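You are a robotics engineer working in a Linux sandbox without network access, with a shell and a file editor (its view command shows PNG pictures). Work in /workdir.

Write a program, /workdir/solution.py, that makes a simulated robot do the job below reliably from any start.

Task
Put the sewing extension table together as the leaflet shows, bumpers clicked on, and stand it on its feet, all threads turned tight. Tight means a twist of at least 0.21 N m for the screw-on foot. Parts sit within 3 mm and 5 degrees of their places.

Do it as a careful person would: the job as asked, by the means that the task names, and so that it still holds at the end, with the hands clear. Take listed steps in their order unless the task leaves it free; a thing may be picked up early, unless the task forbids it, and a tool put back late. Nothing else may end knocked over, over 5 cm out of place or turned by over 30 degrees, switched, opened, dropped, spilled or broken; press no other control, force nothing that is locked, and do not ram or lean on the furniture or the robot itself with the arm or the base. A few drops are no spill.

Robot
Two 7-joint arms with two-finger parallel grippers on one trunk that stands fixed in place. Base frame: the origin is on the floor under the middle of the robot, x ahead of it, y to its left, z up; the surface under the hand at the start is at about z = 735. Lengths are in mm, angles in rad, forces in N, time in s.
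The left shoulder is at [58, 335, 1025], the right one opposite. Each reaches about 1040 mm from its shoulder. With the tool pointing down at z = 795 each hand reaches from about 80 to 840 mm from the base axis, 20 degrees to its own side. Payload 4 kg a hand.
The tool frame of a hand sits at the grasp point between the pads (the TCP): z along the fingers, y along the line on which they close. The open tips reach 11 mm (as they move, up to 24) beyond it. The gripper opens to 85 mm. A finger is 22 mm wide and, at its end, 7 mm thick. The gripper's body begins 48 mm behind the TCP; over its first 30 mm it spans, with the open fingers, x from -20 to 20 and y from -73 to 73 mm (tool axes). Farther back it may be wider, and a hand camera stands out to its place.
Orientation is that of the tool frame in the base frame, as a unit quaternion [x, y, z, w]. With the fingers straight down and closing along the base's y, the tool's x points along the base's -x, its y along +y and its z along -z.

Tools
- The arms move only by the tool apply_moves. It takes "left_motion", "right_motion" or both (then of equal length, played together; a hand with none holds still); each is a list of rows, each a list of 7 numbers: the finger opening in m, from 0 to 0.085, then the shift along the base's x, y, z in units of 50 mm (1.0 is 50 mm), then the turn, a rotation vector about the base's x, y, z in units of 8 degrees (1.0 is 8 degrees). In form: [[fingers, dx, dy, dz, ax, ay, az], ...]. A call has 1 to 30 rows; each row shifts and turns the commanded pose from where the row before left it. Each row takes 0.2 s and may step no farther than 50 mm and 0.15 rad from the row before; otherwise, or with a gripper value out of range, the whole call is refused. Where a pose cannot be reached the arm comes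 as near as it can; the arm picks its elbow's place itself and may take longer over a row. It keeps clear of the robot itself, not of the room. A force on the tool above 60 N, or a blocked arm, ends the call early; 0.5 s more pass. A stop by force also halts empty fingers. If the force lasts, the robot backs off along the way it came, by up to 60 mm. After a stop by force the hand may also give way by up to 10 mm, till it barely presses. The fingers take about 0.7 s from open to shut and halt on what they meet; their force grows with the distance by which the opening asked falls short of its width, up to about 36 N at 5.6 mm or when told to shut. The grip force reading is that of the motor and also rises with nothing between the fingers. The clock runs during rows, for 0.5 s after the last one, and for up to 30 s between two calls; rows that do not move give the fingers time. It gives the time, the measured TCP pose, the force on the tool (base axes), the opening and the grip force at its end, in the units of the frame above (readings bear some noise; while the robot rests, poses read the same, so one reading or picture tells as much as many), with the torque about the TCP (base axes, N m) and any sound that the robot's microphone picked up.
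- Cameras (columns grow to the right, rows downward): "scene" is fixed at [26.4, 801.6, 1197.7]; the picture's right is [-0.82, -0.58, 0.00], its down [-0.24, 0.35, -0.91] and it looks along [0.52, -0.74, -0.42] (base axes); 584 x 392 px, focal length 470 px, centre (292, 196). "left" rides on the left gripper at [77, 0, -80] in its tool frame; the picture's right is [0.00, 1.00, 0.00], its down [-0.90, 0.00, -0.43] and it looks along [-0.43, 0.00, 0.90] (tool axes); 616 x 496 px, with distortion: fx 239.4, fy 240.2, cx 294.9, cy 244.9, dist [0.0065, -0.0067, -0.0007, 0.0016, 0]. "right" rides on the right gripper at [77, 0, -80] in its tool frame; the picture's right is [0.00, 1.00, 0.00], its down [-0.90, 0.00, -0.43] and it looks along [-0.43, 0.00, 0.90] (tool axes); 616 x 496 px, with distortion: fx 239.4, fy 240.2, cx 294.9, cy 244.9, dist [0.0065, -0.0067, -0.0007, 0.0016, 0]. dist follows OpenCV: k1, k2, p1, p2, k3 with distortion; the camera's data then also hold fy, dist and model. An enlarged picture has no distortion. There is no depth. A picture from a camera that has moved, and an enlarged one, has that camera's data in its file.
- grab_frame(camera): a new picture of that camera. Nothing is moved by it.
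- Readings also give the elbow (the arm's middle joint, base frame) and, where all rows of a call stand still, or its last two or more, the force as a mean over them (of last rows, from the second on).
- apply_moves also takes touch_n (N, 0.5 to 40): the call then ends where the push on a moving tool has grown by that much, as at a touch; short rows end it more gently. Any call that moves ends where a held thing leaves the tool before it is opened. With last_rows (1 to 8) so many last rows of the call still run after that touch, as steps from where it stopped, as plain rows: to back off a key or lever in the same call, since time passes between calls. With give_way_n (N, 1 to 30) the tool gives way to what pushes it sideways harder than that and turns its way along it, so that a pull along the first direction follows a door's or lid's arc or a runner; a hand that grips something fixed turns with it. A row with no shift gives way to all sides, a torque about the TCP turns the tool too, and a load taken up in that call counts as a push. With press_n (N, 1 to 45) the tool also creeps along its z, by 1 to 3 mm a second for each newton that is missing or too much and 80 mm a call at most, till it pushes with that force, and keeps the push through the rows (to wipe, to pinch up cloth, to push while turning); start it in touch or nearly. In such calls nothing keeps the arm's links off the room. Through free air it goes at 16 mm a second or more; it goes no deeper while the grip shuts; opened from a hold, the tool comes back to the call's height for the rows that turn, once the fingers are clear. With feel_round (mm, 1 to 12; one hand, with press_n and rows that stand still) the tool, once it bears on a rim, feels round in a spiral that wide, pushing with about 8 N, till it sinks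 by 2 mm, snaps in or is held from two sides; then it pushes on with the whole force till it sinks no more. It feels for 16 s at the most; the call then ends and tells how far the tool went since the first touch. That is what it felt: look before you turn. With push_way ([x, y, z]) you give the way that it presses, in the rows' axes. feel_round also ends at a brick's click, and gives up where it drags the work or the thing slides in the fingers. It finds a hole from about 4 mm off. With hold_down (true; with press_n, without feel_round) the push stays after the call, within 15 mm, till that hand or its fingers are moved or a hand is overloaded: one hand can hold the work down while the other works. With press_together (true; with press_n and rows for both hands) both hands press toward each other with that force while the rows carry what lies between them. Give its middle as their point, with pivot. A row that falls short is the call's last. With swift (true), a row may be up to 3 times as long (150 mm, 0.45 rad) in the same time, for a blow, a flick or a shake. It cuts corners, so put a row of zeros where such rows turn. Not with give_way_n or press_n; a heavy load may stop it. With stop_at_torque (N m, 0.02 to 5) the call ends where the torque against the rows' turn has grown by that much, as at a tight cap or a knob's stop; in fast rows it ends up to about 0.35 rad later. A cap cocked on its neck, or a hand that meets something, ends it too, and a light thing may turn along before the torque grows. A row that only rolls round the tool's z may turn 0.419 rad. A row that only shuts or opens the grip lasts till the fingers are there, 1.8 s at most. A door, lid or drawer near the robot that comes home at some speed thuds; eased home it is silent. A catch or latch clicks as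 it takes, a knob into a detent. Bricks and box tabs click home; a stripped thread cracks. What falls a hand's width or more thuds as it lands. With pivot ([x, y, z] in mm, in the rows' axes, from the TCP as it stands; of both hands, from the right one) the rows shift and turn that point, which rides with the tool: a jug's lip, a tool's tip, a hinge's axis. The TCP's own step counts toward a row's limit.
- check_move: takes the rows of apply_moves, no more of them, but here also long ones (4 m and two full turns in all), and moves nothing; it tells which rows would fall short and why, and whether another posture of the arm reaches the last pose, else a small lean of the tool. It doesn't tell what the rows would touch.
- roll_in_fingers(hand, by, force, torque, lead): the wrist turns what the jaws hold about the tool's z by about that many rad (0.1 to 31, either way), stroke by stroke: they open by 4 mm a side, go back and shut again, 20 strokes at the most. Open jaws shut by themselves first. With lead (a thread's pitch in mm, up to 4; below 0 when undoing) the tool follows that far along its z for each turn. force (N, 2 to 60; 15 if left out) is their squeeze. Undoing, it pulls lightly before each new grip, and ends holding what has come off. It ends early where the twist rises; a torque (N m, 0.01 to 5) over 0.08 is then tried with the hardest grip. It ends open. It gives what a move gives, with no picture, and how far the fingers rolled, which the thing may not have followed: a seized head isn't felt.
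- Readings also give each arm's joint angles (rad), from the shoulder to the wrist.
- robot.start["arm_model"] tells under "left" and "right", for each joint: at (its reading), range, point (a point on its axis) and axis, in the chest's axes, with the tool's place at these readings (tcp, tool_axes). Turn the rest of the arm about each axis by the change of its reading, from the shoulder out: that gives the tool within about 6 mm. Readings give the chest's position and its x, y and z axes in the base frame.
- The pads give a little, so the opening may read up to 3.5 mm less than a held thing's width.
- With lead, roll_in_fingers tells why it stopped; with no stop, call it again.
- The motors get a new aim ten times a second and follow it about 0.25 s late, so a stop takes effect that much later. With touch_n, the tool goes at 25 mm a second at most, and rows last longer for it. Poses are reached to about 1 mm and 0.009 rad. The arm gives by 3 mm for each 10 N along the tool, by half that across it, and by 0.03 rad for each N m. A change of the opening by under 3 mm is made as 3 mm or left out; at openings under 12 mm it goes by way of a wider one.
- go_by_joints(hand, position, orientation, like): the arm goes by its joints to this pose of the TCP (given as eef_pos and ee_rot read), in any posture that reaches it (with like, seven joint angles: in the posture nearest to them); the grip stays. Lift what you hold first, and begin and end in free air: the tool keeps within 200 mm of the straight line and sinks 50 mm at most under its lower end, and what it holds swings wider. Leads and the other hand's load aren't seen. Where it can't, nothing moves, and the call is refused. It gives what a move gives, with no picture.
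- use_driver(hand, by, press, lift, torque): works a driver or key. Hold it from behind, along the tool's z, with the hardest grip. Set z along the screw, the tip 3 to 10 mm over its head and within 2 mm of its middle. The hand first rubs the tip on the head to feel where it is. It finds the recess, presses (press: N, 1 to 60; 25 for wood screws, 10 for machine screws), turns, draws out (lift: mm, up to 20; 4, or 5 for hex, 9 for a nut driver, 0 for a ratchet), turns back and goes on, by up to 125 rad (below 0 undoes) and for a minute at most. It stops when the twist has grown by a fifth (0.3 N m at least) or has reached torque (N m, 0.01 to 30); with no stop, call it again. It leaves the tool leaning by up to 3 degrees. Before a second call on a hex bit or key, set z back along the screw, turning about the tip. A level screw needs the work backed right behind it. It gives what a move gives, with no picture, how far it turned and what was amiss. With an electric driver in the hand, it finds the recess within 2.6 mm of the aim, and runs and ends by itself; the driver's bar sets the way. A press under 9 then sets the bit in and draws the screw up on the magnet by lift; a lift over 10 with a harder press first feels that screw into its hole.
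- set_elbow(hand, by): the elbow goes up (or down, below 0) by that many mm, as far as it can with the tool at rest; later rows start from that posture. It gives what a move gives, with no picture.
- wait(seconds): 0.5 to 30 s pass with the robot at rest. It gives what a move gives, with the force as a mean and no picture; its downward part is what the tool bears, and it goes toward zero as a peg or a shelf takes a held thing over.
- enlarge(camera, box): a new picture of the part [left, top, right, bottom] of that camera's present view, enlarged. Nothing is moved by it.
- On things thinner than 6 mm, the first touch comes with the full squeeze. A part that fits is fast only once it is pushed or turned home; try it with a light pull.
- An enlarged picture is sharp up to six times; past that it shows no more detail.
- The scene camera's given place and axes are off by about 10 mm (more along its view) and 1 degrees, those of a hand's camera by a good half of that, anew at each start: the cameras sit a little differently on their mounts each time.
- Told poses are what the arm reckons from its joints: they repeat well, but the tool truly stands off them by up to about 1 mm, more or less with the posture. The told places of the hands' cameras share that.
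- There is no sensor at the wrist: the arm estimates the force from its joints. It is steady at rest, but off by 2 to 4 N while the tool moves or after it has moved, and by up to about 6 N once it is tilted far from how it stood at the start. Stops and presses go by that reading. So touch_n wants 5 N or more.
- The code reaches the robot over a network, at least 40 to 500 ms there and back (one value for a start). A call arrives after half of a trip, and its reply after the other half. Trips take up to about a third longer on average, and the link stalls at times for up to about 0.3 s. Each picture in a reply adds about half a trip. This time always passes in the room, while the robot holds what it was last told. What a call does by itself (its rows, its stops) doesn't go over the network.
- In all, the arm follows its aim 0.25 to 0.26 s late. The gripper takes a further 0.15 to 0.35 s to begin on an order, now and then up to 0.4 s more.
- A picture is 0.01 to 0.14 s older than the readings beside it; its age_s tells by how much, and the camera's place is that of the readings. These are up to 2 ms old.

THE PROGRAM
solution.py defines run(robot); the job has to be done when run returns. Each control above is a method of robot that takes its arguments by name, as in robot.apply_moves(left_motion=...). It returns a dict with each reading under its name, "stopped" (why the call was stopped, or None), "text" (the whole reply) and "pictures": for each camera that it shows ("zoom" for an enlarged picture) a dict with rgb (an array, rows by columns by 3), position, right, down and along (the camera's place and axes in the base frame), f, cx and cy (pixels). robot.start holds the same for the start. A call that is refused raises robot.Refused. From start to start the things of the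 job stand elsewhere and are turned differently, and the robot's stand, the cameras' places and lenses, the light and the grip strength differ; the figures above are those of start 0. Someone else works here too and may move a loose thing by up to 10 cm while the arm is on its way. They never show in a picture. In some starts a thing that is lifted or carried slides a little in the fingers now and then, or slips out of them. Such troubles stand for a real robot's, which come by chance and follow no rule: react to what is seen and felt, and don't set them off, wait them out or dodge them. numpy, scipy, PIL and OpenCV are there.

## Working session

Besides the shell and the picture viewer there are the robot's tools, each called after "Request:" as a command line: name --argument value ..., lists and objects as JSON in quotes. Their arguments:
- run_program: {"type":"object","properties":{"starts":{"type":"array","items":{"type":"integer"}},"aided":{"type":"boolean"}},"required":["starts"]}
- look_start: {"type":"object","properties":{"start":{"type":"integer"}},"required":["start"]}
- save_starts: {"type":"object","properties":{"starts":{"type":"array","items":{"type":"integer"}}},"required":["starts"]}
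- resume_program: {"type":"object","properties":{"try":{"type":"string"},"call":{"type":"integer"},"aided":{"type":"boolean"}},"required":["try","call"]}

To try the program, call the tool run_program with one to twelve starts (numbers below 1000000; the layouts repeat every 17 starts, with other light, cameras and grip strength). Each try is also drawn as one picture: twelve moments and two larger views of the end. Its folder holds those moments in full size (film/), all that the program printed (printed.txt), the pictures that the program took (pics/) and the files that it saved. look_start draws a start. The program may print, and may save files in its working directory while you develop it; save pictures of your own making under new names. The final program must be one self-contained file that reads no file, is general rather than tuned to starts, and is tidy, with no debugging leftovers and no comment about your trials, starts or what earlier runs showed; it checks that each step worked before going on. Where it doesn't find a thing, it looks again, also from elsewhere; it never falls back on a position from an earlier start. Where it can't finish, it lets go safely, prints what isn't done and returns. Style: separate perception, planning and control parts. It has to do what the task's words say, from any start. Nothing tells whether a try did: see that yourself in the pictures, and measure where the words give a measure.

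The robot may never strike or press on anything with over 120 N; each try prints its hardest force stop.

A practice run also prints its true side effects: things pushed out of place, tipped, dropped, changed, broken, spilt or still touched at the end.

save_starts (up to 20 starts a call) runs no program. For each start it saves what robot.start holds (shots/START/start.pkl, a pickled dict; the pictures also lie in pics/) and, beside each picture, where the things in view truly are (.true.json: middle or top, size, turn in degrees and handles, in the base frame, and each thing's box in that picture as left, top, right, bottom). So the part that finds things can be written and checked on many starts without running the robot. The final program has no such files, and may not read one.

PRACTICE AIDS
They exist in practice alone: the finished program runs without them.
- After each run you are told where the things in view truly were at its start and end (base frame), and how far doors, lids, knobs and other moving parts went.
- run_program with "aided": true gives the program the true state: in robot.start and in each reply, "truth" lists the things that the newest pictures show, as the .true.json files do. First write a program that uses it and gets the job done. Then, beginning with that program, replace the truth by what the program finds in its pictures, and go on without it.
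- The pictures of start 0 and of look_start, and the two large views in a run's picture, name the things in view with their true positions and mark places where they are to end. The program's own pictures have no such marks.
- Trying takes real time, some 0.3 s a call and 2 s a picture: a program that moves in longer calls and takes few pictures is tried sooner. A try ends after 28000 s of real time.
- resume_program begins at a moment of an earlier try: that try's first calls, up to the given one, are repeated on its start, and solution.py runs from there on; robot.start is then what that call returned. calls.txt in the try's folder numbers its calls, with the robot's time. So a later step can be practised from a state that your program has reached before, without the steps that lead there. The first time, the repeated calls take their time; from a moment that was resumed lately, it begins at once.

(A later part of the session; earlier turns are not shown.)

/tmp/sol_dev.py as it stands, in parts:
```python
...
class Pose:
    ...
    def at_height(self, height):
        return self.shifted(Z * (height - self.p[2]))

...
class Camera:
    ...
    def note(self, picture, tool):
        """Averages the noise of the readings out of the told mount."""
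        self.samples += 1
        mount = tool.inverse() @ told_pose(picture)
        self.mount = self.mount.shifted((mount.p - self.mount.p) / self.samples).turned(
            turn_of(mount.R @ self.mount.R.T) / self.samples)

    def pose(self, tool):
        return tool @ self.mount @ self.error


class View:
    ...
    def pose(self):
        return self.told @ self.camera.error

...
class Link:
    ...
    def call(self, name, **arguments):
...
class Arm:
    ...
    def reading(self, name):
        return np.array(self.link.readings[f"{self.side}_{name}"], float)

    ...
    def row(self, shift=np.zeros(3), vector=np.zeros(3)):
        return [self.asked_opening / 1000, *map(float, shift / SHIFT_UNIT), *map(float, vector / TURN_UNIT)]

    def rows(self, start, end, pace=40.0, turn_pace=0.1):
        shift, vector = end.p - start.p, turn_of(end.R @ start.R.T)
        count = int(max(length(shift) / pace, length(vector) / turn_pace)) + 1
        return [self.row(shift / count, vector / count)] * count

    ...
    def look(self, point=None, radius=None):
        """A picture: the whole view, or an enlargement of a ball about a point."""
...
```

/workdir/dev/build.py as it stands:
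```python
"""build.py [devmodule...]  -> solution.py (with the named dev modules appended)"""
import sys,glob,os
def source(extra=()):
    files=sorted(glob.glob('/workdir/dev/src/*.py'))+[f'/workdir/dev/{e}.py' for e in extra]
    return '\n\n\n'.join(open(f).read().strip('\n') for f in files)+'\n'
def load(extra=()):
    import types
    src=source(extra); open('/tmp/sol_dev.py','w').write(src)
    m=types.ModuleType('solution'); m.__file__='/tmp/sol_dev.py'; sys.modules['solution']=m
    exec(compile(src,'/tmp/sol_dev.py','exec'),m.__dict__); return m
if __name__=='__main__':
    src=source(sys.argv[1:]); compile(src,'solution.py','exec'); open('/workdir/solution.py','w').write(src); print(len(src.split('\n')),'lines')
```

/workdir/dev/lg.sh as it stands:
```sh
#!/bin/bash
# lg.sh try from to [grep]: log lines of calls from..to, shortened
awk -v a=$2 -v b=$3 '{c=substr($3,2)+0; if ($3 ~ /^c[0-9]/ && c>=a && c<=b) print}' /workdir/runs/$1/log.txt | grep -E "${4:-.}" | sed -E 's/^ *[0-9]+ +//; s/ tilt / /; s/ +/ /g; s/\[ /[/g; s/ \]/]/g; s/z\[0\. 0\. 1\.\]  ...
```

```bash
cd /workdir; cat dev/src/14_parts.py; grep -h "slip on" runs/021_*/log.txt | cut -c1-120 | head -60
```

```text
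# ======================================================================================
# Models: the kit and the workplace
# ======================================================================================

@dataclass(eq=False)
class Kind:
    """A kind of part. Its frame lies at its middle, with z away from the top when it is fitted."""

    name: str
    solids: list
    tint: str           # the picture channel in which it stands out
    places: list        # where its underside sits, in the top's frame
    mouth: float        # how high above the top's face it meets its stud or pin
    drive: float        # how much of its way from there it may have to be pressed or screwed
    reversible: bool    # whether it fits either way up

    def __post_init__(self):
        self.skin = np.vstack([solid.skin(4) for solid in self.solids])
        _, self.width, self.height = np.ptp(self.skin, axis=0)


PLATE = 5.5
STUD_HEIGHT, PIN_HEIGHT = 62.0, 10.5
STUDS = [(x, y) for x in (-125, 125) for y in (-85, 85)]
PINS = [(38, -28), (38, 28)]
BRACE_HOLES, BRACE_HOLE_RADIUS = (-125, 125), 5.0
TOP_SOLIDS = [Box.spanning((-150, 50), (-110, 110), (-PLATE, 0)),
              Box.spanning((50, 150), (45, 110), (-PLATE, 0)),
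              Box.spanning((50, 150), (-110, -45), (-PLATE, 0))]
TOP_POSTS = ([Cylinder.spanning(4, (0, STUD_HEIGHT), x, y) for x, y in STUDS]
             + [Cylinder.spanning(3.5, (0, PIN_HEIGHT), x, y) for x, y in PINS])

BUMPER = Kind("bumper", [Cylinder.spanning(9, (-8, 8))], "red",
              [(x, y, 0) for x, y in PINS], PIN_HEIGHT, 4.0, False)
BRACE = Kind("brace", [Box.spanning((-140, 140), (-11, 11), (-4, 4))], "light",
             [(0, -85, 0), (0, 85, 0)], STUD_HEIGHT, 0.0, True)
LEG = Kind("leg", [Cylinder.spanning(11, (-23, 23))], "teal",
           [(x, y, 8) for x, y in STUDS], STUD_HEIGHT, 0.0, True)
FOOT = Kind("foot", [Cylinder.spanning(14.3, (-9, 4)), Cylinder.spanning(12, (4, 9))], "dark",
            [(x, y, 54) for x, y in STUDS], STUD_HEIGHT, 6.0, False)
KINDS = (BUMPER, BRACE, LEG, FOOT)
TABLE_HEIGHT = PLATE + 54 + FOOT.height
TABLE_CORNERS = np.array(list(itertools.product((-150, 150), (-110, 110), (-PLATE, TABLE_HEIGHT - PLATE))))

# The board's frame lies on the middle of its face, with x away from the robot.
BENCH_HEIGHT = 735.0
BOARD_HALF, BOARD_THICKNESS = np.array([170.0, 400.0]), 9.0
BOARD = Box.spanning((-170, 170), (-400, 400), (-BOARD_THICKNESS, 0))
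BENCH = Box.spanning((-260, 900), (-900, 900), (-100, -BOARD_THICKNESS))
WORK_AREA = np.array([260.0, 560.0])
# The hands stay clear of what may stand past the bench's ends and behind it.
WALL = Box.spanning((-900, 900), (-1200, -610), (-100, 1000))
SURROUNDINGS = [WALL, Box.spanning((-260, 900), (600, 1200), (-100, 70)),
                Box.spanning((410, 900), (-900, 900), (-100, 1000))]
# The leaflet leans back. Its frame lies on the middle of its lower edge, with z up its face.
LEAFLET_WIDTH, LEAFLET_HEIGHT, LEAFLET_LEAN = 420.0, 297.0, 26.6 * DEG


def is_on_its_face(top):
    return top.z[2] > 0.9


def is_on_its_feet(top):
    return top.z[2] < -np.cos(4 * DEG)


@dataclass(eq=False)
class Part:
    kind: Kind
    pose: Pose

    def solids(self):
        return placed(self.kind.solids, self.pose)


@dataclass(eq=False)
class Seat:
    """The place of one part on the top."""

    kind: Kind
    pose: Pose
    filled: bool = False
    turned: float = 0.0     # how far a foot has been screwed on
    presses: int = 0        # how often a bumper has been pressed
    home: bool = False      # whether a bumper has clicked, or a foot is tight

    @property
    def approach(self):
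        """How high above its seat the part meets its stud or pin."""
        return self.kind.mouth - self.pose.p[2] + self.kind.height / 2


@dataclass
class Scene:
    """What is known of the workplace."""

    board: Pose = None
    top: Pose = None
    leaflet: Box = None
    loose: list = field(default_factory=list)
    held: list = field(default_factory=list)        # the kinds of the parts that are in a hand
    blanks: list = field(default_factory=list)      # where a closer look found no part
    surveys: int = 0
    seats: list = field(default_factory=lambda: [Seat(kind, Pose(place + Z * kind.height / 2))
                                                 for kind in KINDS for place in kind.places])

    def open_seats(self, kind):
        return [seat for seat in self.seats if seat.kind is kind and not seat.filled]

    def is_assembled(self):
        return all(seat.filled for seat in self.seats)

    def clear_height(self):
        """The height above which nothing of the kit stands in the way."""
        return self.top.put(TABLE_CORNERS)[:, 2].max() + 27

    def missing(self, kind):
        """How many parts of a kind are not accounted for."""
        return len(self.open_seats(kind)) - self.held.count(kind) - sum(part.kind is kind for part in self.loose)

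    def relevel(self, rise):
        """Lifts everything, so that heights agree with what the working arm has just measured."""
        self.board, self.top = self.board.shifted(rise * Z), self.top.shifted(rise * Z)
        for part in self.loose:
            part.pose = part.pose.shifted(rise * Z)

    def fitted(self):
        """The parts that are on the top, in the top's frame."""
        return [Part(seat.kind, seat.pose) for seat in self.seats if seat.filled]

    def upper_solids(self):
        """All that stands on the top's face, in the top's frame."""
        return TOP_POSTS + [solid for part in self.fitted() for solid in part.solids()]

    def ground(self):
        return placed([BOARD, BENCH], self.board)

    def surfaces(self):
        """What a loose part may rest on."""
        return self.ground() + placed(TOP_SOLIDS, self.top)

    def things(self, but=None):
        """Whatever stands on those surfaces, but for one loose part."""
        loose = [solid for part in self.loose if part is not but for solid in part.solids()]
        return placed(self.upper_solids(), self.top) + loose

    def keep_off(self):
        """What has no part in the job."""
        return placed(SURROUNDINGS, self.board) + [self.leaflet]

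    def floor_at(self, point):
        """The height of the surface under a point."""
        tops = [(solid.pose.p[2] + solid.half[2], solid) for solid in self.surfaces()]
        return max((height for height, solid in tops if solid.distance(level(point) + height * Z) < 0.5),
                   default=self.board.p[2] - BOARD_THICKNESS)
  277  240.0 c104 v42 slip on [ 0.68 -0.01  1.74] [ 1.2 -0.5  1.2]
  345  282.9 c133 v52 slip on [0.24 0.49 2.8 ] [ 0.2 -1.1  7.5]
  427  334.0 c170 v65 slip on [ 0.3  -0.95  0.55] [0.1 0.8 6.1]
  483  383.3 c195 v74 slip on [0.46 1.21 0.26] [ 0.9 -0.7  3.2]
  528  421.1 c226 v86 slip on [ 0.61 -0.11  0.63] [0.2 0.3 6.9]
  568  453.2 c254 v98 slip on [ 0.71 -0.78  0.66] [-0.6  1.1  7.5]
  614  489.1 c281 v109 slip on [0.4  0.27 0.33] [ 0.1 -0.3  4.3]
  660  528.1 c307 v120 slip on [-0.4   0.63  0.48] [-0.3 -1.1  5.7]
  765  617.3 c349 v135 slip on [0.14 0.03 6.  ] [-0.9  1.9  7.2]
  839  664.8 c380 v146 slip on [0.35 1.11 7.72] [ 0.3 -0.2 -0.1]
  962  769.7 c427 v162 slip on [ 0.13 -0.09  6.34] [-0.8  0.2  3.4]
 1083  858.5 c477 v180 slip on [0.24 0.9  7.57] [ 0.5 -0.1  1.6]
  206  195.5 c89 v38 slip on [ 0.35 -0.31  2.29] [ 0.5 -0.8  5.9]
  267  237.2 c117 v48 slip on [ 0.19 -0.05  1.08] [ 0.6 -0.1  4.2]
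  489  460.7 c250 v100 slip on [ 0.91 -0.68  0.31] [ 0.3 -1.7  3.9]
  533  504.4 c282 v112 slip on [-0.04  0.33  0.39] [-0.4 -1.8  7.2]
  580  543.9 c308 v122 slip on [0.83 0.41 0.42] [ 1.1 -1.6  3.4]
  617  578.6 c332 v132 slip on [-0.12 -0.18  0.61] [ 0.  -1.3  0.5]
  656  611.2 c358 v143 slip on [-0.21 -0.7   0.45] [-1.7  0.4  4.9]
  700  654.2 c384 v153 slip on [1.17 0.34 0.65] [-1.5 -0.6  5.3]
  753  703.9 c411 v164 slip on [ 0.34 -1.01  6.12] [-1.1 -1.6  1.4]
  887  829.4 c481 v190 slip on [0.36 0.28 6.65] [ 0.4 -1.8  0.9]
  951  876.5 c509 v200 slip on [0.37 0.2  6.89] [-2.2 -0.2  8.3]
 1075  975.1 c553 v216 slip on [0.27 0.92 6.62] [-1.1 -0.8  2.5]
  226  220.9 c87 v37 slip on [0.33 0.51 1.71] [-0.1 -2.   4.1]
  288  268.5 c115 v47 slip on [0.61 0.38 0.94] [-0.5  0.1  3.7]
  364  330.4 c147 v58 slip on [-0.01 -0.08  0.5 ] [0.5 0.5 4.6]
  430  391.8 c179 v70 slip on [-0.14  0.42  0.14] [-0.3 -2.8  3.3]
  483  437.9 c207 v80 slip on [ 0.31 -0.49  0.29] [0.2 1.1 4.5]
  579  527.9 c251 v96 slip on [-0.16 -0.61  0.37] [0.  0.3 4.9]
  633  573.0 c282 v109 slip on [-0.38 -0.19 -0.33] [0.7 1.  6. ]
  729  662.1 c328 v125 slip on [-0.37 -0.47  0.19] [-1.  -2.2  3.8]
  792  718.4 c355 v136 slip on [ 0.58 -0.66  6.43] [-0.2  0.7  2.2]
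  875  779.4 c384 v147 slip on [0.16 0.28 6.93] [0.  0.4 2. ]
  950  831.6 c412 v157 slip on [-0.14 -0.97  7.62] [-0.2  0.2  1.2]
 1050  895.3 c441 v168 slip on [-0.15 -1.16  6.72] [-1.3 -1.3  7.7]
  210  195.6 c87 v36 slip on [-0.14  0.44  1.85] [-0.4 -0.2  4.2]
  339  307.6 c164 v65 slip on [0.3  0.58 1.63] [-0.4  0.4  4.7]
  406  360.0 c196 v76 slip on [ 0.43 -0.8   0.15] [-1.3 -0.1  3.1]
  461  412.1 c224 v86 slip on [1.07 0.72 0.65] [0.5 1.1 3.4]
  590  527.0 c304 v116 slip on [ 0.82 -0.34  0.09] [-0.4 -0.2  2. ]
  632  566.1 c333 v127 slip on [0.39 1.01 0.93] [-0.6 -0.2  4.2]
  713  642.5 c377 v143 slip on [ 0.44  0.55 -0.02] [-0.1  0.9  3. ]
  772  697.2 c404 v154 slip on [ 0.03 -0.71  7.43] [-0.3 -0.6  0.4]
  856  755.2 c438 v167 slip on [-0.09 -0.81  7.04] [-1.   0.9  1.8]
  918  801.0 c468 v178 slip on [0.94 0.2  6.72] [ 0.6 -2.1  4.9]
 1036  900.5 c515 v195 slip on [0.51 0.21 6.33] [1.3 0.4 0.6]
  329  310.6 c124 v47 slip on [ 0.42 -0.11  1.  ] [-1.7  0.8  2.9]
  428  384.2 c160 v59 slip on [0.78 0.22 2.19] [-0.2 -1.9  7.9]
  512  445.9 c199 v72 slip on [-0.06 -0.69  0.23] [ 0.6 -1.9  1.3]
  559  483.7 c222 v81 slip on [ 0.22 -0.45  0.35] [-2.  -0.5  2.8]
  607  522.1 c247 v91 slip on [ 0.01 -0.21  0.51] [-0.7  0.4  6.5]
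  651  557.3 c271 v101 slip on [ 0.49 -0.59  0.49] [-1.5 -0.9  3.4]
  704  607.0 c300 v112 slip on [-0.12  0.21  1.15] [-0.2  0.3  7.3]
  746  644.3 c324 v122 slip on [-0.06 -0.1  -0.11] [-1.1  0.3  4.6]
  806  697.2 c348 v132 slip on [0.53 0.03 6.44] [ 0.7 -1.4  0. ]
  891  760.3 c377 v143 slip on [-0.5  -0.15  6.73] [-3.6  1.6  5.2]
  964  816.1 c407 v154 slip on [-0.2   0.68  7.35] [0.6 0.3 0.7]
 1056  881.1 c439 v167 slip on [ 0.64 -0.24  7.7 ] [ 0.4  0.8 -0.1]
  242  217.5 c95 v36 slip on [-0.8   0.11  1.44] [-0.1  1.7  7.7]
```

```bash
cd /workdir; W=170 dev/lg.sh 021_start46 225 310; echo; W=170 dev/lg.sh 021_start50 215 275; echo;  W=170 dev/lg.sh 021_start52 433 460
```

```text
415.2 c227 v87 top <[434.17 51.02 749.41] [-0. 0.] m1.00 c17.6 n241 d0.18> [0.18 0.02 0.32] 0.02
415.2 c227 v87 seat brace <[349.56 52.09 753.13] [-0.05 0.02] m0.88 c7.6 n161 d0.64> [-0.16 0.38 -0.28]
415.2 c227 v87 CHECKPOINT xxoo........
415.2 c227 v87 plan_next left leg P[484.24 326.46 767.3] z[-0. -0. 1.] yaw -0.00 direct [-125. 85. 31.] tool P[484.24 326.46 787.2] z[0. 0. -1.] yaw -135.00 slack 8.0
425.8 c235 v90 examine P[484.26 326.08 767.09] z[-0.01 -0. 1.] yaw -0.00 moved [0.02 -0.39 -0.21]
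433.3 c239 v91 taken [0.09 -0.39 -0.23] 20.50
433.3 c240 v92 in hand <[0.29 0.07 19.85] [-0.01 -0.81] m1.00 c6.5 n29 d2.71>
435.1 c241 v92 CHECKPOINT xxoo........
437.0 c243 v93 top <[434.49 51.74 749.89] [0. -0.] m1.00 c18.3 n183 d0.35> [0.32 0.72 0.39] 0.05
439.3 c245 v94 top <[434.65 51.68 750.01] [0. -0.] m1.00 c16.6 n167 d0.35> [0.15 -0.07 0.12] 0.01
439.3 c245 v94 line up 1.10 [0.55 -0.93 -0.04]
440.3 c247 v95 top <[434.52 51.76 750.06] [0. -0.] m1.00 c17.1 n167 d0.35> [-0.12 0.09 0.05] -0.01
440.3 c247 v95 line up 0.32 [-0.15 -0.24 0.21]
440.3 c248 v96 in hand <[0.37 0.07 19.96] [-0.01 -1.2] m1.00 c4.6 n29 d2.71>
440.3 c248 v96 slide 0.30
443.1 c249 v96 probe [0. 0. 0.] 6.33 [-0.61 -0.08 -6.33]
444.8 c250 v96 stop row 2 (left hand): the held thing left the tool; the commanded pose is now the measured one
446.1 c251 v96 stop row 2 (left hand) touch
446.1 c251 v96 PRINT Trying again: the leg did not go on.
490.9 c283 v108 top <[434.28 51.54 749.92] [0. -0.] m0.99 c18.7 n1845 d0.14> [-0.24 -0.22 -0.14] -0.06
490.9 c283 v108 list_loose_parts leg[591. 154. 767.] leg[506. -383. 746.] leg[276. -9. 768.] foot[423. -356. 748.] foot[321. 308. 754.] foot[419. 434. 754.] foot[581. -41
490.9 c283 v108 seat leg <[350.62 177.43 780.92] [0. 0.] m0.00 c0.0 n0 d10.00> [0. 0. 0.]
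490.9 c283 v108 seat leg <[520.05 176.37 782.82] [-0.03 0.] m0.87 c4.0 n304 d0.47> [-0.74 -0.57 1.91]
490.9 c283 v108 CHECKPOINT xxoo.o......
490.9 c283 v108 plan_next left leg P[591.5 153.99 767.38] z[-0. -0. 1.] yaw -0.00 direct [125. -85. 31.] tool P[591.5 153.99 787.28] z[0. 0. -1.] yaw -165.00 slack 8.0
506.4 c290 v111 examine P[591.1 154.19 767.28] z[-0.01 0. 1.] yaw 0.00 moved [-0.4 0.2 -0.1]
514.0 c294 v112 taken [-0.08 -0.5 -1.03] 21.60
514.0 c295 v113 in hand <[-0.1 0.03 18.94] [0.01 -1.36] m1.00 c4.7 n34 d2.54>
515.8 c296 v113 CHECKPOINT xxoo.o......
518.4 c298 v114 top <[434.45 52.18 749.85] [-0. -0.] m0.99 c12.8 n323 d0.29> [0.17 0.65 0.18] 0.14
520.7 c300 v115 top <[434.36 51.94 750.35] [0. -0.] m1.00 c12.9 n241 d0.31> [-0.09 -0.24 0.5] -0.04
520.7 c300 v115 line up 0.49 [-0.27 -0.18 0.9]
520.7 c301 v116 in hand <[-0.05 0.08 18.89] [0. -1.78] m1.00 c3.8 n34 d2.57>
520.7 c301 v116 slide 0.20
523.2 c302 v116 probe [0. 0. 0.] 6.01 [0.82 -0.14 -6.01]
527.0 c304 v116 slip on [0.82 -0.34 0.09] [-0.4 -0.2 2.]
529.7 c307 v117 top <[434.41 51.94 750.3] [0. -0.] m0.99 c10.4 n317 d0.34> [0.06 -0.01 -0.04] 0.07
529.7 c308 v118 seat leg <[348.69 -72.35 781.78] [-0.04 -0.09] m0.91 c3.3 n53 d0.79> [-0.07 0.23 0.47]
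529.7 c308 v118 CHECKPOINT xxoo.oo.....
529.7 c308 v118 plan_next right leg P[275.6 -8.77 768.08] z[0. 0.01 1.] yaw -0.00 direct [125. 85. 31.] tool P[275.6 -8.77 787.98] z[0. 0. -1.] yaw 165.00 slack 8.0

420.5 c215 v83 probe [0. 0. 0.] 5.63 [0.14 0.23 -5.63]
424.7 c217 v83 slip on [0.54 -0.07 -0.13] [-0.4 2.5 4.3]
427.5 c220 v84 top <[439.37 57.85 750.88] [-0. 0.] m1.00 c11.9 n296 d0.34> [0.15 0.12 -0.05] 0.05
427.5 c221 v85 seat leg <[354.02 -66.77 782.61] [-0.03 -0.08] m0.98 c4.4 n57 d0.79> [-0.03 0.16 0.73]
427.5 c221 v85 CHECKPOINT xxoo..o.....
427.5 c221 v85 plan_next left leg P[603.96 301.68 768.77] z[0. -0. 1.] yaw 0.00 direct [-125. -85. 31.] tool P[603.96 301.68 788.67] z[0. 0. -1.] yaw -165.00 slack 8.0
436.1 c227 v88 examine P[604.42 301.65 767.82] z[-0. -0. 1.] yaw -0.00 moved [0.46 -0.03 -0.95]
445.4 c231 v89 taken [0.3 0.29 0.79] 20.70
445.4 c232 v90 in hand <[0.74 0.06 20.7] [0. -0.89] m1.00 c6.4 n32 d2.55>
447.7 c233 v90 CHECKPOINT xxoo..o.....
452.3 c235 v91 top <[439.3 57.7 750.68] [0. -0.] m1.00 c23.1 n144 d0.25> [-0.07 -0.15 0.41] -0.02
454.9 c237 v92 top <[439.25 57.75 750.8] [0. -0.] m1.00 c25.0 n110 d0.25> [-0.06 0.05 0.11] -0.01
454.9 c237 v92 line up 0.27 [0.07 0.21 0.67]
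454.9 c238 v93 in hand <[0.62 0.03 20.73] [0.01 -0.94] m1.00 c3.5 n32 d2.53>
454.9 c238 v93 slide 0.11
458.0 c239 v93 probe [0. 0. 0.] 5.49 [0.38 -0.84 -5.49]
459.4 c240 v93 stop row 1 (left hand) touch
460.7 c241 v93 stop row 1 (left hand) touch
460.7 c241 v93 PRINT Trying again: the leg did not go on.
466.0 c244 v93 CHECKPOINT xxoo..o.....
467.2 c246 v94 top <[439.26 57.38 750.75] [0. -0.] m1.00 c23.5 n125 d0.27> [0.01 -0.37 -0.05] -0.02
469.9 c248 v95 top <[439.58 57.63 750.79] [0. -0.] m1.00 c22.8 n112 d0.25> [0.32 0.25 0.04] -0.00
469.9 c248 v95 line up 0.60 [-0.27 0.22 0.03]
469.9 c249 v96 in hand <[0.55 0.04 20.72] [0. -0.86] m1.00 c3.5 n30 d2.60>
469.9 c249 v96 slide 0.16
472.9 c250 v96 probe [0. 0. 0.] 5.48 [-0.11 -0.16 -5.48]
474.3 c251 v96 stop row 1 (left hand) touch
478.3 c253 v96 slip on [0.29 -0.16 0.12] [0.5 2.1 6.1]
481.5 c256 v97 top <[439.58 57.16 750.89] [0. -0.] m1.00 c15.3 n175 d0.26> [-0. -0.47 0.1] -0.02
481.5 c257 v98 seat leg <[355.28 182.64 781.] [0.06 -0.01] m0.95 c3.9 n53 d0.80> [-0.03 0.04 -0.89]

723.2 c433 v162 probe [0. 0. 0.] 5.29 [0.48 0.11 -5.29]
724.5 c434 v162 stop row 2 (left hand) touch
725.7 c435 v162 stop row 1 (left hand) touch
725.7 c435 v162 PRINT Trying again: the leg did not go on.
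730.0 c438 v162 CHECKPOINT xxoo.o......
731.3 c440 v163 top <[533.51 55.72 749.59] [0. 0.] m0.98 c17.1 n177 d0.28> [0.06 -0.01 -0.15] -0.03
733.5 c442 v164 top <[533.59 55.82 749.63] [0. 0.] m1.00 c18.2 n150 d0.24> [0.09 0.09 0.04] 0.00
733.5 c442 v164 line up 0.51 [0.47 -0.17 0.58]
733.5 c443 v165 in hand <[0.44 -0.17 19.38] [0.01 -0.45] m1.00 c3.8 n30 d2.55>
733.5 c443 v165 slide 0.04
735.9 c444 v165 probe [0. 0. 0.] 5.98 [-0.05 0.3 -5.98]
737.2 c445 v165 stop row 2 (left hand) touch
740.7 c447 v165 slip on [-0.05 -0.1 0.32] [-1.8 0.8 9.1]
744.0 c450 v166 top <[533.95 55.78 749.41] [0. 0.] m1.00 c14.2 n216 d0.26> [0.36 -0.04 -0.21] 0.01
744.0 c451 v167 seat leg <[450.68 181.85 779.13] [-0. 0.02] m0.97 c5.9 n37 d0.80> [-0. 0.13 -1.28]
```

```bash
cd /workdir; grep -h " probe " runs/02[01]_*/log.txt | awk '{print $6,$7,$8,$9,$10,$11}' | sed 's/\[ */[/g' | awk '{print}' | sort | awk '{print}' | cut -c1-40 | awk 'NR%4==0' | head -60
```

```text
[-0.7 0. 0. ] 5.66 [-1.3
[0. 0. 0.] 0.20 [-0.2 -0.72
[0. 0. 0.] 0.38 [-0.14 -0.97
[0. 0. 0.] 0.64 [0.18
[0. 0. 0.] 0.74 [0.07
[0. 0. 0.] 0.90 [0.06
[0. 0. 0.] 1.07 [0.16
[0. 0. 0.] 1.28 [-0.15 -1.16
[0. 0. 0.] 1.35 [0.36
[0. 0. 0.] 1.57 [0.58
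[0. 0. 0.] 1.87 [-0.29 0.43
[0. 0. 0.] 2.00 [0.14
[0. 0. 0.] 2.74 [1.02
[0. 0. 0.] 5.23 [-0.03 0.2
[0. 0. 0.] 5.45 [0.44
[0. 0. 0.] 5.49 [0.38
[0. 0. 0.] 5.67 [0.71
[0. 0. 0.] 5.72 [0.23
[0. 0. 0.] 5.79 [-0.11 0.01
[0. 0. 0.] 5.84 [0.61
[0. 0. 0.] 5.90 [-0.62 0.1
[0. 0. 0.] 5.93 [0.59
[0. 0. 0.] 5.97 [0.16
[0. 0. 0.] 6.00 [0.25
[0. 0. 0.] 6.05 [-0.27 -1.
[0. 0. 0.] 6.10 [-0.11 0.22
[0. 0. 0.] 6.16 [0.38
[0. 0. 0.] 6.25 [0.08
[0. 0. 0.] 6.34 [0.28
[0. 0. 0.] 6.36 [0.06
[0. 0. 0.] 6.51 [-0.37 -1.07
[0. 0. 0.] 6.66 [0.31
[0. 0. 0.] 6.72 [0.74
[0. 0. 0.] 6.83 [0.13
[0. 0. 0.] 7.09 [0.23
[0. 0.7 0. ] 6.20 [-0.14
[0.7 0. 0. ] 0.86 [
[1.5 0. 0. ] 0.05 [
```

```bash
cd /workdir; cat dev/resume.json; cat > dev/do_lower.py <<'E'
arm = arms[0]
L = arm.link
p0 = arm.pose.p.copy()
def show(tag):
    note(tag, arm.pose.p - p0, arm.reading('ft_force'), arm.reading('torque'), arm.opening, arm.joints)
show('start')
L.call('wait', seconds=0.5); show('rest')
for touch in (8, 16):
    r = L.call('apply_moves', left_motion=arm.rows(arm.pose, arm.pose.at_height(p0[2] - 45), 20), touch_n=touch)
    note(r['stopped']); show('lowered')
    L.call('wait', seconds=0.5); show('rest')
    if not r['stopped']: break
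arm.look()
for i in range(12):
    if arm.pose.p[2] < p0[2] - 44: break
    r = L.call('apply_moves', left_motion=[arm.row(-1.0 * Z)] * 3, touch_n=20)
    note(r['stopped']); show('step')
    L.call('wait', seconds=0.5); show('rest')
E
echo '{"try":"021_start50","call":239,"ck":233,"do":"/workdir/dev/do_lower.py"}' > dev/resume.json; python3 dev/build.py hooks; ls runs/021_start50/ck
```

```text
{"try":"015_start27","call":653,"aided":true,"do":"/workdir/dev/x5.py"}
2842 lines
102.pkl
117.pkl
134.pkl
148.pkl
159.pkl
174.pkl
192.pkl
205.pkl
221.pkl
233.pkl
244.pkl
284.pkl
297.pkl
309.pkl
323.pkl
337.pkl
351.pkl
365.pkl
380.pkl
398.pkl
411.pkl
415.pkl
427.pkl
441.pkl
454.pkl
470.pkl
525.pkl
544.pkl
599.pkl
624.pkl
67.pkl
679.pkl
698.pkl
753.pkl
772.pkl
80.pkl
813.pkl
855.pkl
894.pkl
```

Request:
resume_program --try "021_start50" --call 239

```text
start 50: the program ran to its end; ended at 496 s after 30 calls; force stops 0; side effects: ext leg2 is still touched; picture: runs/022_start50/film.png
truly, at the start (base frame, mm): extension table top middle [439.0, 57.0, 778.0], turned -90.0 degrees; table brace middle [440.0, 262.0, 748.0], turned -1.0 degrees; table brace middle [596.0, -14.0, 748.0], turned -98.0 degrees; table leg middle [484.0, 387.0, 767.0], turned -40.0 degrees; table leg middle [578.0, -201.0, 767.0], turned -172.0 degrees; table leg middle [604.0, 301.0, 767.0], turned -115.0 degrees; table leg middle [344.0, -182.0, 767.0], turned -120.0 degrees; red bumper middle [605.0, 455.0, 752.0], turned 59.0 degrees; red bumper middle [352.0, -292.0, 752.0], turned -118.0 degrees; screw-on foot middle [545.0, 340.0, 753.0], turned 144.0 degrees; screw-on foot middle [614.0, -306.0, 750.0], turned 28.0 degrees; screw-on foot middle [273.0, 173.0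, 753.0], turned 36.0 degrees; screw-on foot middle [399.0, -332.0, 753.0], turned 136.0 degrees; assembly board middle [439.0, 57.0, 739.0], turned -90.0 degrees; leaflet middle [797.0, 17.0, 868.0], turned -76.0 degrees
truly, at the end (base frame, mm): extension table top middle [440.0, 57.0, 778.0], turned -90.0 degrees; table brace middle [524.0, 57.0, 754.0], turned 90.0 degrees; table brace middle [354.0, 57.0, 754.0], turned -90.0 degrees; table leg middle [354.0, -68.0, 781.0], turned -131.0 degrees; table leg middle [579.0, -201.0, 767.0], turned -172.0 degrees; table leg middle [355.0, 182.0, 787.0], turned -69.0 degrees; table leg middle [344.0, -182.0, 767.0], turned -120.0 degrees; red bumper middle [467.0, 19.0, 758.0], turned -17.0 degrees; red bumper middle [411.0, 19.0, 758.0], turned -148.0 degrees; screw-on foot middle [545.0, 340.0, 753.0], turned 144.0 degrees; screw-on foot middle [614.0, -306.0, 750.0], turned 27.0 degrees; screw-on foot middle [273.0, 173.0, 753.0], turned 36.0 degrees; screw-on foot middle [399.0, -332.0, 753.0], turned 136.0 degrees; assembly board middle [439.0, 57.0, 739.0], turned -90.0 degrees
```

```bash
cd /workdir; cut -c1-330 runs/022_start50/log.txt | sed -E 's/ +/ /g' | cut -c1-260
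```

```text
 399 458.0 c239 v0 start [0. 0. 0.] [1.3 0.4 2.9] [-0.12 0.08 0.22] 20.70 [0.47 0.36 0.01 2.16 0. 0.62 1.11]
 401 459.2 c240 v0 rest [ 0.1 -0.1 0.2] [1.3 0.3 2.9] [-0.11 0.08 0.21] 20.70 [0.47 0.36 0.01 2.16 0. 0.62 1.11]
 405 460.6 c241 v0 stopped apply_moves stopped in row 1 (left hand): the force on the tool changed by as much as was asked; the commanded pose now li
 405 460.6 c241 v0 stopped in row 1 (left hand): the force on the tool changed by as much as was asked; the commanded pose now lies on the row's line, as far along as the tool got
 405 460.6 c241 v0 lowered [ 0. -0.2 -6.2] [ 1.1 -1. 3.8] [0.05 0.17 0.17] 20.70 [0.47 0.38 0.01 2.17 0. 0.59 1.11]
 408 461.9 c242 v0 rest [ 0. -0.2 -6.2] [ 1.3 -1.1 3.1] [0.04 0.15 0.17] 20.70 [0.47 0.38 0.01 2.17 0. 0.59 1.11]
 411 463.2 c243 v0 stopped apply_moves stopped in row 1 (left hand): the force on the tool changed by as much as was asked; the commanded pose now li
 411 463.2 c243 v0 stopped in row 1 (left hand): the force on the tool changed by as much as was asked; the commanded pose now lies on the row's line, as far along as the tool got
 411 463.2 c243 v0 lowered [ 0. -0.2 -6.2] [ 2.1 -0.4 0.9] [-0.1 0.34 0.08] 20.70 [0.47 0.38 0.01 2.17 0. 0.59 1.1 ]
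 415 464.4 c244 v0 rest [ 0. -0.2 -6.2] [ 2.1 -0.3 0.5] [-0.1 0.32 0.08] 20.70 [0.47 0.38 0.01 2.17 0. 0.59 1.1 ]
 421 466.1 c246 v1 None
 421 466.1 c246 v1 step [ 0. -0.2 -6.3] [0.9 0.5 8.1] [-0.05 0.39 0.09] 20.70 [0.47 0.38 0.01 2.17 0. 0.6 1.1 ]
 425 467.3 c247 v1 rest [ 0. -0.2 -6.3] [1. 0.4 7.9] [-0.05 0.39 0.09] 20.70 [0.47 0.38 0.01 2.17 0. 0.6 1.1 ]
 430 468.6 c248 v1 None
 430 468.6 c248 v1 step [ 0.1 -0.2 -6.3] [-0.4 1.4 15.4] [-0.03 0.46 0.08] 20.70 [0.47 0.38 0.01 2.17 0. 0.6 1.1 ]
 434 469.9 c249 v1 rest [ 0.1 -0.3 -6.3] [-0.3 1.2 15.3] [-0.01 0.45 0.08] 20.70 [0.47 0.38 0.01 2.17 0. 0.6 1.1 ]
 439 471.2 c250 v1 None
 439 471.2 c250 v1 step [ 0.1 -0.3 -6.3] [-0.5 1.6 22.3] [0.01 0.48 0.08] 20.40 [0.47 0.38 0.01 2.17 0.01 0.59 1.1 ]
 442 472.5 c251 v1 rest [ 0.1 -0.3 -6.3] [-0.2 1.5 22.2] [0.01 0.49 0.08] 20.40 [0.47 0.38 0.01 2.17 0.01 0.59 1.1 ]
 446 474.0 c252 v1 None
 446 474.0 c252 v1 step [ 0.2 -0.3 -6.4] [-1.7 2.3 29.3] [0.03 0.51 0.07] 20.40 [0.47 0.38 0.01 2.17 0.01 0.59 1.1 ]
 448 475.2 c253 v1 rest [ -0.5 0. -18.5] [ 3.6 -1.6 -0.2] [0.05 0.53 0. ] 20.40 [0.47 0.41 0.01 2.19 0. 0.55 1.1 ]
 450 476.6 c254 v1 None
 450 476.6 c254 v1 step [ -0.5 0.1 -21.8] [0.5 0.4 2.4] [-0.2 0.11 0.04] 20.40 [0.47 0.42 0. 2.19 0. 0.54 1.1 ]
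 452 477.8 c255 v1 rest [ -0.5 0. -21.6] [0.5 0.4 2.2] [-0.19 0.1 0.05] 20.40 [0.47 0.42 0. 2.19 0. 0.54 1.1 ]
 453 479.1 c256 v1 None
 453 479.1 c256 v1 step [ -0.1 -0.1 -24.6] [-1. -1.4 2.2] [-0.02 -0.1 0.01] 20.40 [0.47 0.43 0. 2.19 0. 0.53 1.1 ]
 454 480.4 c257 v1 rest [ 0. -0.2 -24.4] [-1. -1.4 2.2] [-0.01 -0.11 0.01] 20.40 [0.47 0.43 0. 2.19 0. 0.53 1.1 ]
 456 481.8 c258 v1 None
 456 481.8 c258 v1 step [ 0. -0.3 -27.3] [1.4 1.6 1.3] [-0.38 0.24 0.05] 20.40 [0.46 0.43 0. 2.19 0.01 0.52 1.1 ]
 457 483.1 c259 v1 rest [ 0.1 -0.3 -27.2] [1.4 1.6 1.2] [-0.38 0.24 0.05] 20.40 [0.46 0.43 0. 2.19 0.01 0.52 1.1 ]
 459 484.4 c260 v1 None
 459 484.4 c260 v1 step [ 0. -0.1 -30.3] [0.1 0.9 2.3] [-0.23 0.14 0.04] 20.40 [0.46 0.44 0. 2.2 0.01 0.51 1.1 ]
 460 485.6 c261 v1 rest [ 0. -0.1 -30.2] [0.2 0.9 2.3] [-0.22 0.14 0.04] 20.40 [0.46 0.44 0. 2.2 0.01 0.51 1.1 ]
 462 487.0 c262 v1 None
 462 487.0 c262 v1 step [ 0. 0. -33.] [1.1 0.4 1.8] [-0.14 0.34 -0.17] 20.40 [0.46 0.45 0. 2.2 0.01 0.5 1.1 ]
 464 488.3 c263 v1 rest [ 0. 0. -33.] [1.1 0.5 1.9] [-0.15 0.34 -0.17] 20.40 [0.46 0.45 0. 2.2 0.01 0.5 1.1 ]
 465 489.6 c264 v1 None
 465 489.6 c264 v1 step [ 0.2 -0.2 -36.5] [0. 1.8 1.6] [-0.31 0.16 -0.07] 20.40 [0.46 0.46 0. 2.2 0.01 0.49 1.1 ]
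 467 490.9 c265 v1 rest [ 0.3 -0.3 -36.4] [-0.1 1.9 1.7] [-0.32 0.16 -0.07] 20.40 [0.46 0.46 0. 2.2 0.01 0.49 1.1 ]
 468 492.2 c266 v1 None
 468 492.2 c266 v1 step [ 0.1 0. -39.4] [-1.2 0.4 2.5] [-0.07 0.07 -0.03] 20.40 [0.46 0.46 0. 2.2 0.01 0.48 1.1 ]
 469 493.5 c267 v1 rest [ 0.1 0. -39.3] [-1.2 0.5 2.6] [-0.07 0.07 -0.02] 20.40 [0.46 0.46 0. 2.2 0.01 0.48 1.1 ]
 471 494.9 c268 v1 None
 471 494.9 c268 v1 step [ -0.1 0. -42.4] [1.3 1.9 1.8] [-0.28 0.37 -0.02] 20.40 [0.46 0.47 0. 2.21 0.01 0.47 1.1 ]
 472 496.1 c269 v1 rest [ -0.1 0. -42.3] [1.2 1.9 1.9] [-0.27 0.37 -0.02] 20.40 [0.46 0.47 0. 2.21 0.01 0.47 1.1 ]
 472 496.1 c269 v1 END
```

```bash
cd /workdir; W=190 dev/lg.sh 021_start52 228 400 | grep -v " top <" | cut -c1-190; grep -h "in hand" runs/021_start4[137]/log.txt | grep -v "n[2-6][0-9] " | cut -c1-120 | head
```

```text
422.1 c229 v87 line up 0.55 [0.24 0.47 -0.24]
422.1 c230 v88 in hand <[-28.79 -0.19 22.79] [-0. -0.88] m0.98 c16.9 n125 d0.60>
422.1 c230 v88 slide 1.32
424.5 c231 v88 probe [0. 0. 0.] 5.89 [-0.48 0.3 -5.89]
428.6 c233 v88 slip on [-0.78 -0.1 -0.19] [-0.5 1.2 5.6]
431.1 c236 v89 seat brace <[617.47 53.26 754.14] [-0.14 -0.02] m0.93 c14.1 n170 d0.65> [0.12 -0.49 -0.13]
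431.1 c236 v89 CHECKPOINT xx.o........
431.1 c236 v89 plan_next right brace P[531.3 -150. 748.16] z[0. 0.03 1.] yaw 0.27 direct [0. -85. 4.] tool P[501.3 -150.14 769.66] z[0. 0. -1.] yaw -179.73 slack 8.0
452.6 c245 v92 examine P[531.16 -149.97 747.57] z[-0. 0. 1.] yaw 0.39 moved [-0.14 0.03 -0.59]
460.4 c249 v93 taken [0.96 0.49 -0.53] 21.90
460.4 c250 v94 in hand <[-28.64 0.37 22.7] [0.01 -0.1] m0.78 c17.4 n109 d1.07>
462.2 c251 v94 CHECKPOINT xx.o........
471.0 c255 v96 line up 1.23 [0.45 0.48 -0.47]
471.9 c257 v97 line up 0.96 [0.43 0.15 -0.05]
472.8 c259 v98 line up 0.75 [-0.59 0.46 -0.48]
473.7 c261 v99 line up 0.63 [-0.03 0.38 -0.04]
474.6 c263 v100 in hand <[-28.64 0. 24.08] [0. 3.2] m0.63 c5.9 n99 d0.65>
474.6 c263 v100 slide 1.77
476.9 c264 v100 probe [0. 0. 0.] 6.07 [-0.76 0.54 -6.07]
481.2 c266 v100 stop row 5 (right hand) touch
482.8 c267 v100 PRINT Trying again: the brace did not go on.
487.4 c270 v100 CHECKPOINT xx.o........
490.4 c274 v102 line up 0.78 [-0.26 -0.43 -0.15]
491.3 c276 v103 line up 1.13 [0.49 -0.06 -0.13]
492.1 c278 v104 line up 1.15 [0.51 0.05 0.11]
493.0 c280 v105 line up 1.24 [-0.31 -0.53 0.68]
493.9 c282 v106 in hand <[-28.77 0.19 24.81] [0. 0.14] m0.74 c8.5 n117 d0.81>
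493.9 c282 v106 slide 1.36
496.2 c283 v106 probe [0. 0. 0.] 7.08 [-0.11 -0.02 -7.08]
500.4 c285 v106 stop row 5 (right hand) touch
502.0 c286 v106 PRINT Trying again: the brace did not go on.
506.6 c289 v106 CHECKPOINT xx.o........
513.5 c291 v106 stop row 7 (right hand): the held thing left the tool; the commanded pose is now the measured one
557.3 c322 v118 list_loose_parts leg[686. 317. 767.] leg[702. 125. 767.] leg[636. -326. 767.] leg[434. -278. 767.] brace[398. -168. 748.] foot[685. 483. 744.] foot[585. -382. 744.] foot[493.
557.3 c322 v118 CHECKPOINT xx.o........
557.3 c322 v118 plan_next right brace P[397.95 -168.05 747.68] z[-0.01 -0. 1.] yaw -90.21 direct [0. -85. 4.] tool P[398.07 -138.05 769.18] z[0. 0. -1.] yaw 89.79 slack 8.0
574.2 c328 v121 examine P[398.05 -168.09 746.72] yaw -90.20 moved [0.1 -0.04 -0.96]
581.5 c332 v122 taken [0.38 -0.02 -0.34] 21.90
581.5 c333 v123 in hand <[-30.3 0.29 21.54] [0. -0.33] m0.75 c14.7 n115 d0.78>
583.3 c334 v123 CHECKPOINT xx.o........
585.6 c335 v123 stopped go_by_joints stopped (right hand): the held thing left the tool; the commanded pose is now the measured one
585.6 c335 v123 PRINT Trying again: the right hand was stopped on its way: stopped (right hand): the held thing left the tool; the commanded pose is now the measured one.
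630.5 c364 v134 list_loose_parts leg[686. 317. 767.] leg[702. 125. 768.] leg[636. -326. 767.] leg[433. -278. 767.] brace[468. 12. 754.] foot[685. 483. 744.] foot[586. -383. 744.] foot[493. 4
630.5 c364 v134 CHECKPOINT xx.o........
630.5 c364 v134 plan_next left brace P[467.91 11.91 754.29] z[-0.05 -0.02 1.] yaw 99.39 direct [0. -85. 4.] tool P[472.81 -17.69 775.79] z[0. 0. -1.] yaw -80.61 slack 8.0
650.0 c372 v137 examine P[467.3 12.28 754.46] z[-0. 0. 1.] yaw 99.06 moved [-0.61 0.38 0.17]
657.0 c376 v138 taken [0.6 0.85 -0.31] 21.90
657.0 c377 v139 in hand <[-29.19 -0.17 22.21] [-0. -0.26] m0.98 c25.8 n123 d0.56>
658.5 c378 v139 CHECKPOINT xx.o........
662.1 c382 v141 line up 0.55 [-0.08 0.26 0.59]
662.1 c383 v142 in hand <[-29.27 0.1 21.78] [0. -0.09] m0.94 c17.8 n118 d0.57>
662.1 c383 v142 slide 0.48
664.3 c384 v142 probe [0. 0. 0.] 5.57 [-0.12 0.25 -5.57]
668.6 c386 v142 slip on [-0.22 0.05 0.83] [-0.5 0.3 7.8]
671.7 c389 v143 seat brace <[448.88 57.47 753.42] [0.15 0.] m0.92 c15.5 n167 d0.63> [-0.04 -0.01 -0.16]
671.7 c389 v143 CHECKPOINT xxoo........
671.7 c389 v143 plan_next left leg P[686.16 317.08 767.35] z[-0. 0. 1.] yaw 0.00 direct [-125. 85. 31.] tool P[686.16 317.08 787.25] z[0. 0. -1.] yaw -45.00 slack 8.0
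677.4 c395 v146 examine P[686.12 317.13 766.99] z[0. -0. 1.] yaw 0.00 moved [-0.04 0.05 -0.36]
685.4 c399 v147 taken [-0.5 -0.6 -0.65] 21.90
685.4 c400 v148 in hand <[0.04 -0.2 19.45] [0.02 -2.07] m1.00 c6.0 n35 d2.40>
  393  317.4 c154 v59 in hand <[-50.17   0.12  22.43] tilt [0.   0.09] m0.84 c10.4 n106 d0.54>
  409  327.4 c167 v65 in hand <[-50.68  -0.11  21.85] tilt [-0.   -0.18] m0.72 c6.4 n90 d0.72>
  459  364.2 c186 v71 in hand <[-29.65  -0.02  23.43] tilt [ 0.   -0.33] m1.00 c20.8 n129 d0.46>
  474  376.2 c192 v74 in hand <[-28.98   0.13  24.04] tilt [ 0.   -0.74] m0.96 c17.0 n127 d0.52>
  834  661.9 c379 v146 in hand <[ 0.88 -0.08 17.34] tilt [ 0.  -1.4] m0.61 c8.2 n19 d1.80>
  912  725.9 c402 v153 in hand <[-5.92 -0.03 15.96] tilt [ -0.   -14.88] m0.47 c1.0 n16 d1.90>
  339  310.5 c136 v54 in hand <[-50.48  -0.35  22.64] tilt [-0.01 -0.21] m0.80 c10.9 n130 d0.50>
  355  322.1 c144 v58 in hand <[-50.36  -0.37  22.88] tilt [-0.01 -0.63] m0.82 c9.4 n134 d0.52>
  397  365.7 c163 v64 in hand <[-29.76  -0.25  22.32] tilt [-0.   -0.48] m0.73 c13.9 n101 d0.94>
  421  384.2 c176 v70 in hand <[-28.91  -0.3   22.96] tilt [-0.   -1.05] m0.69 c7.9 n96 d0.96>
```

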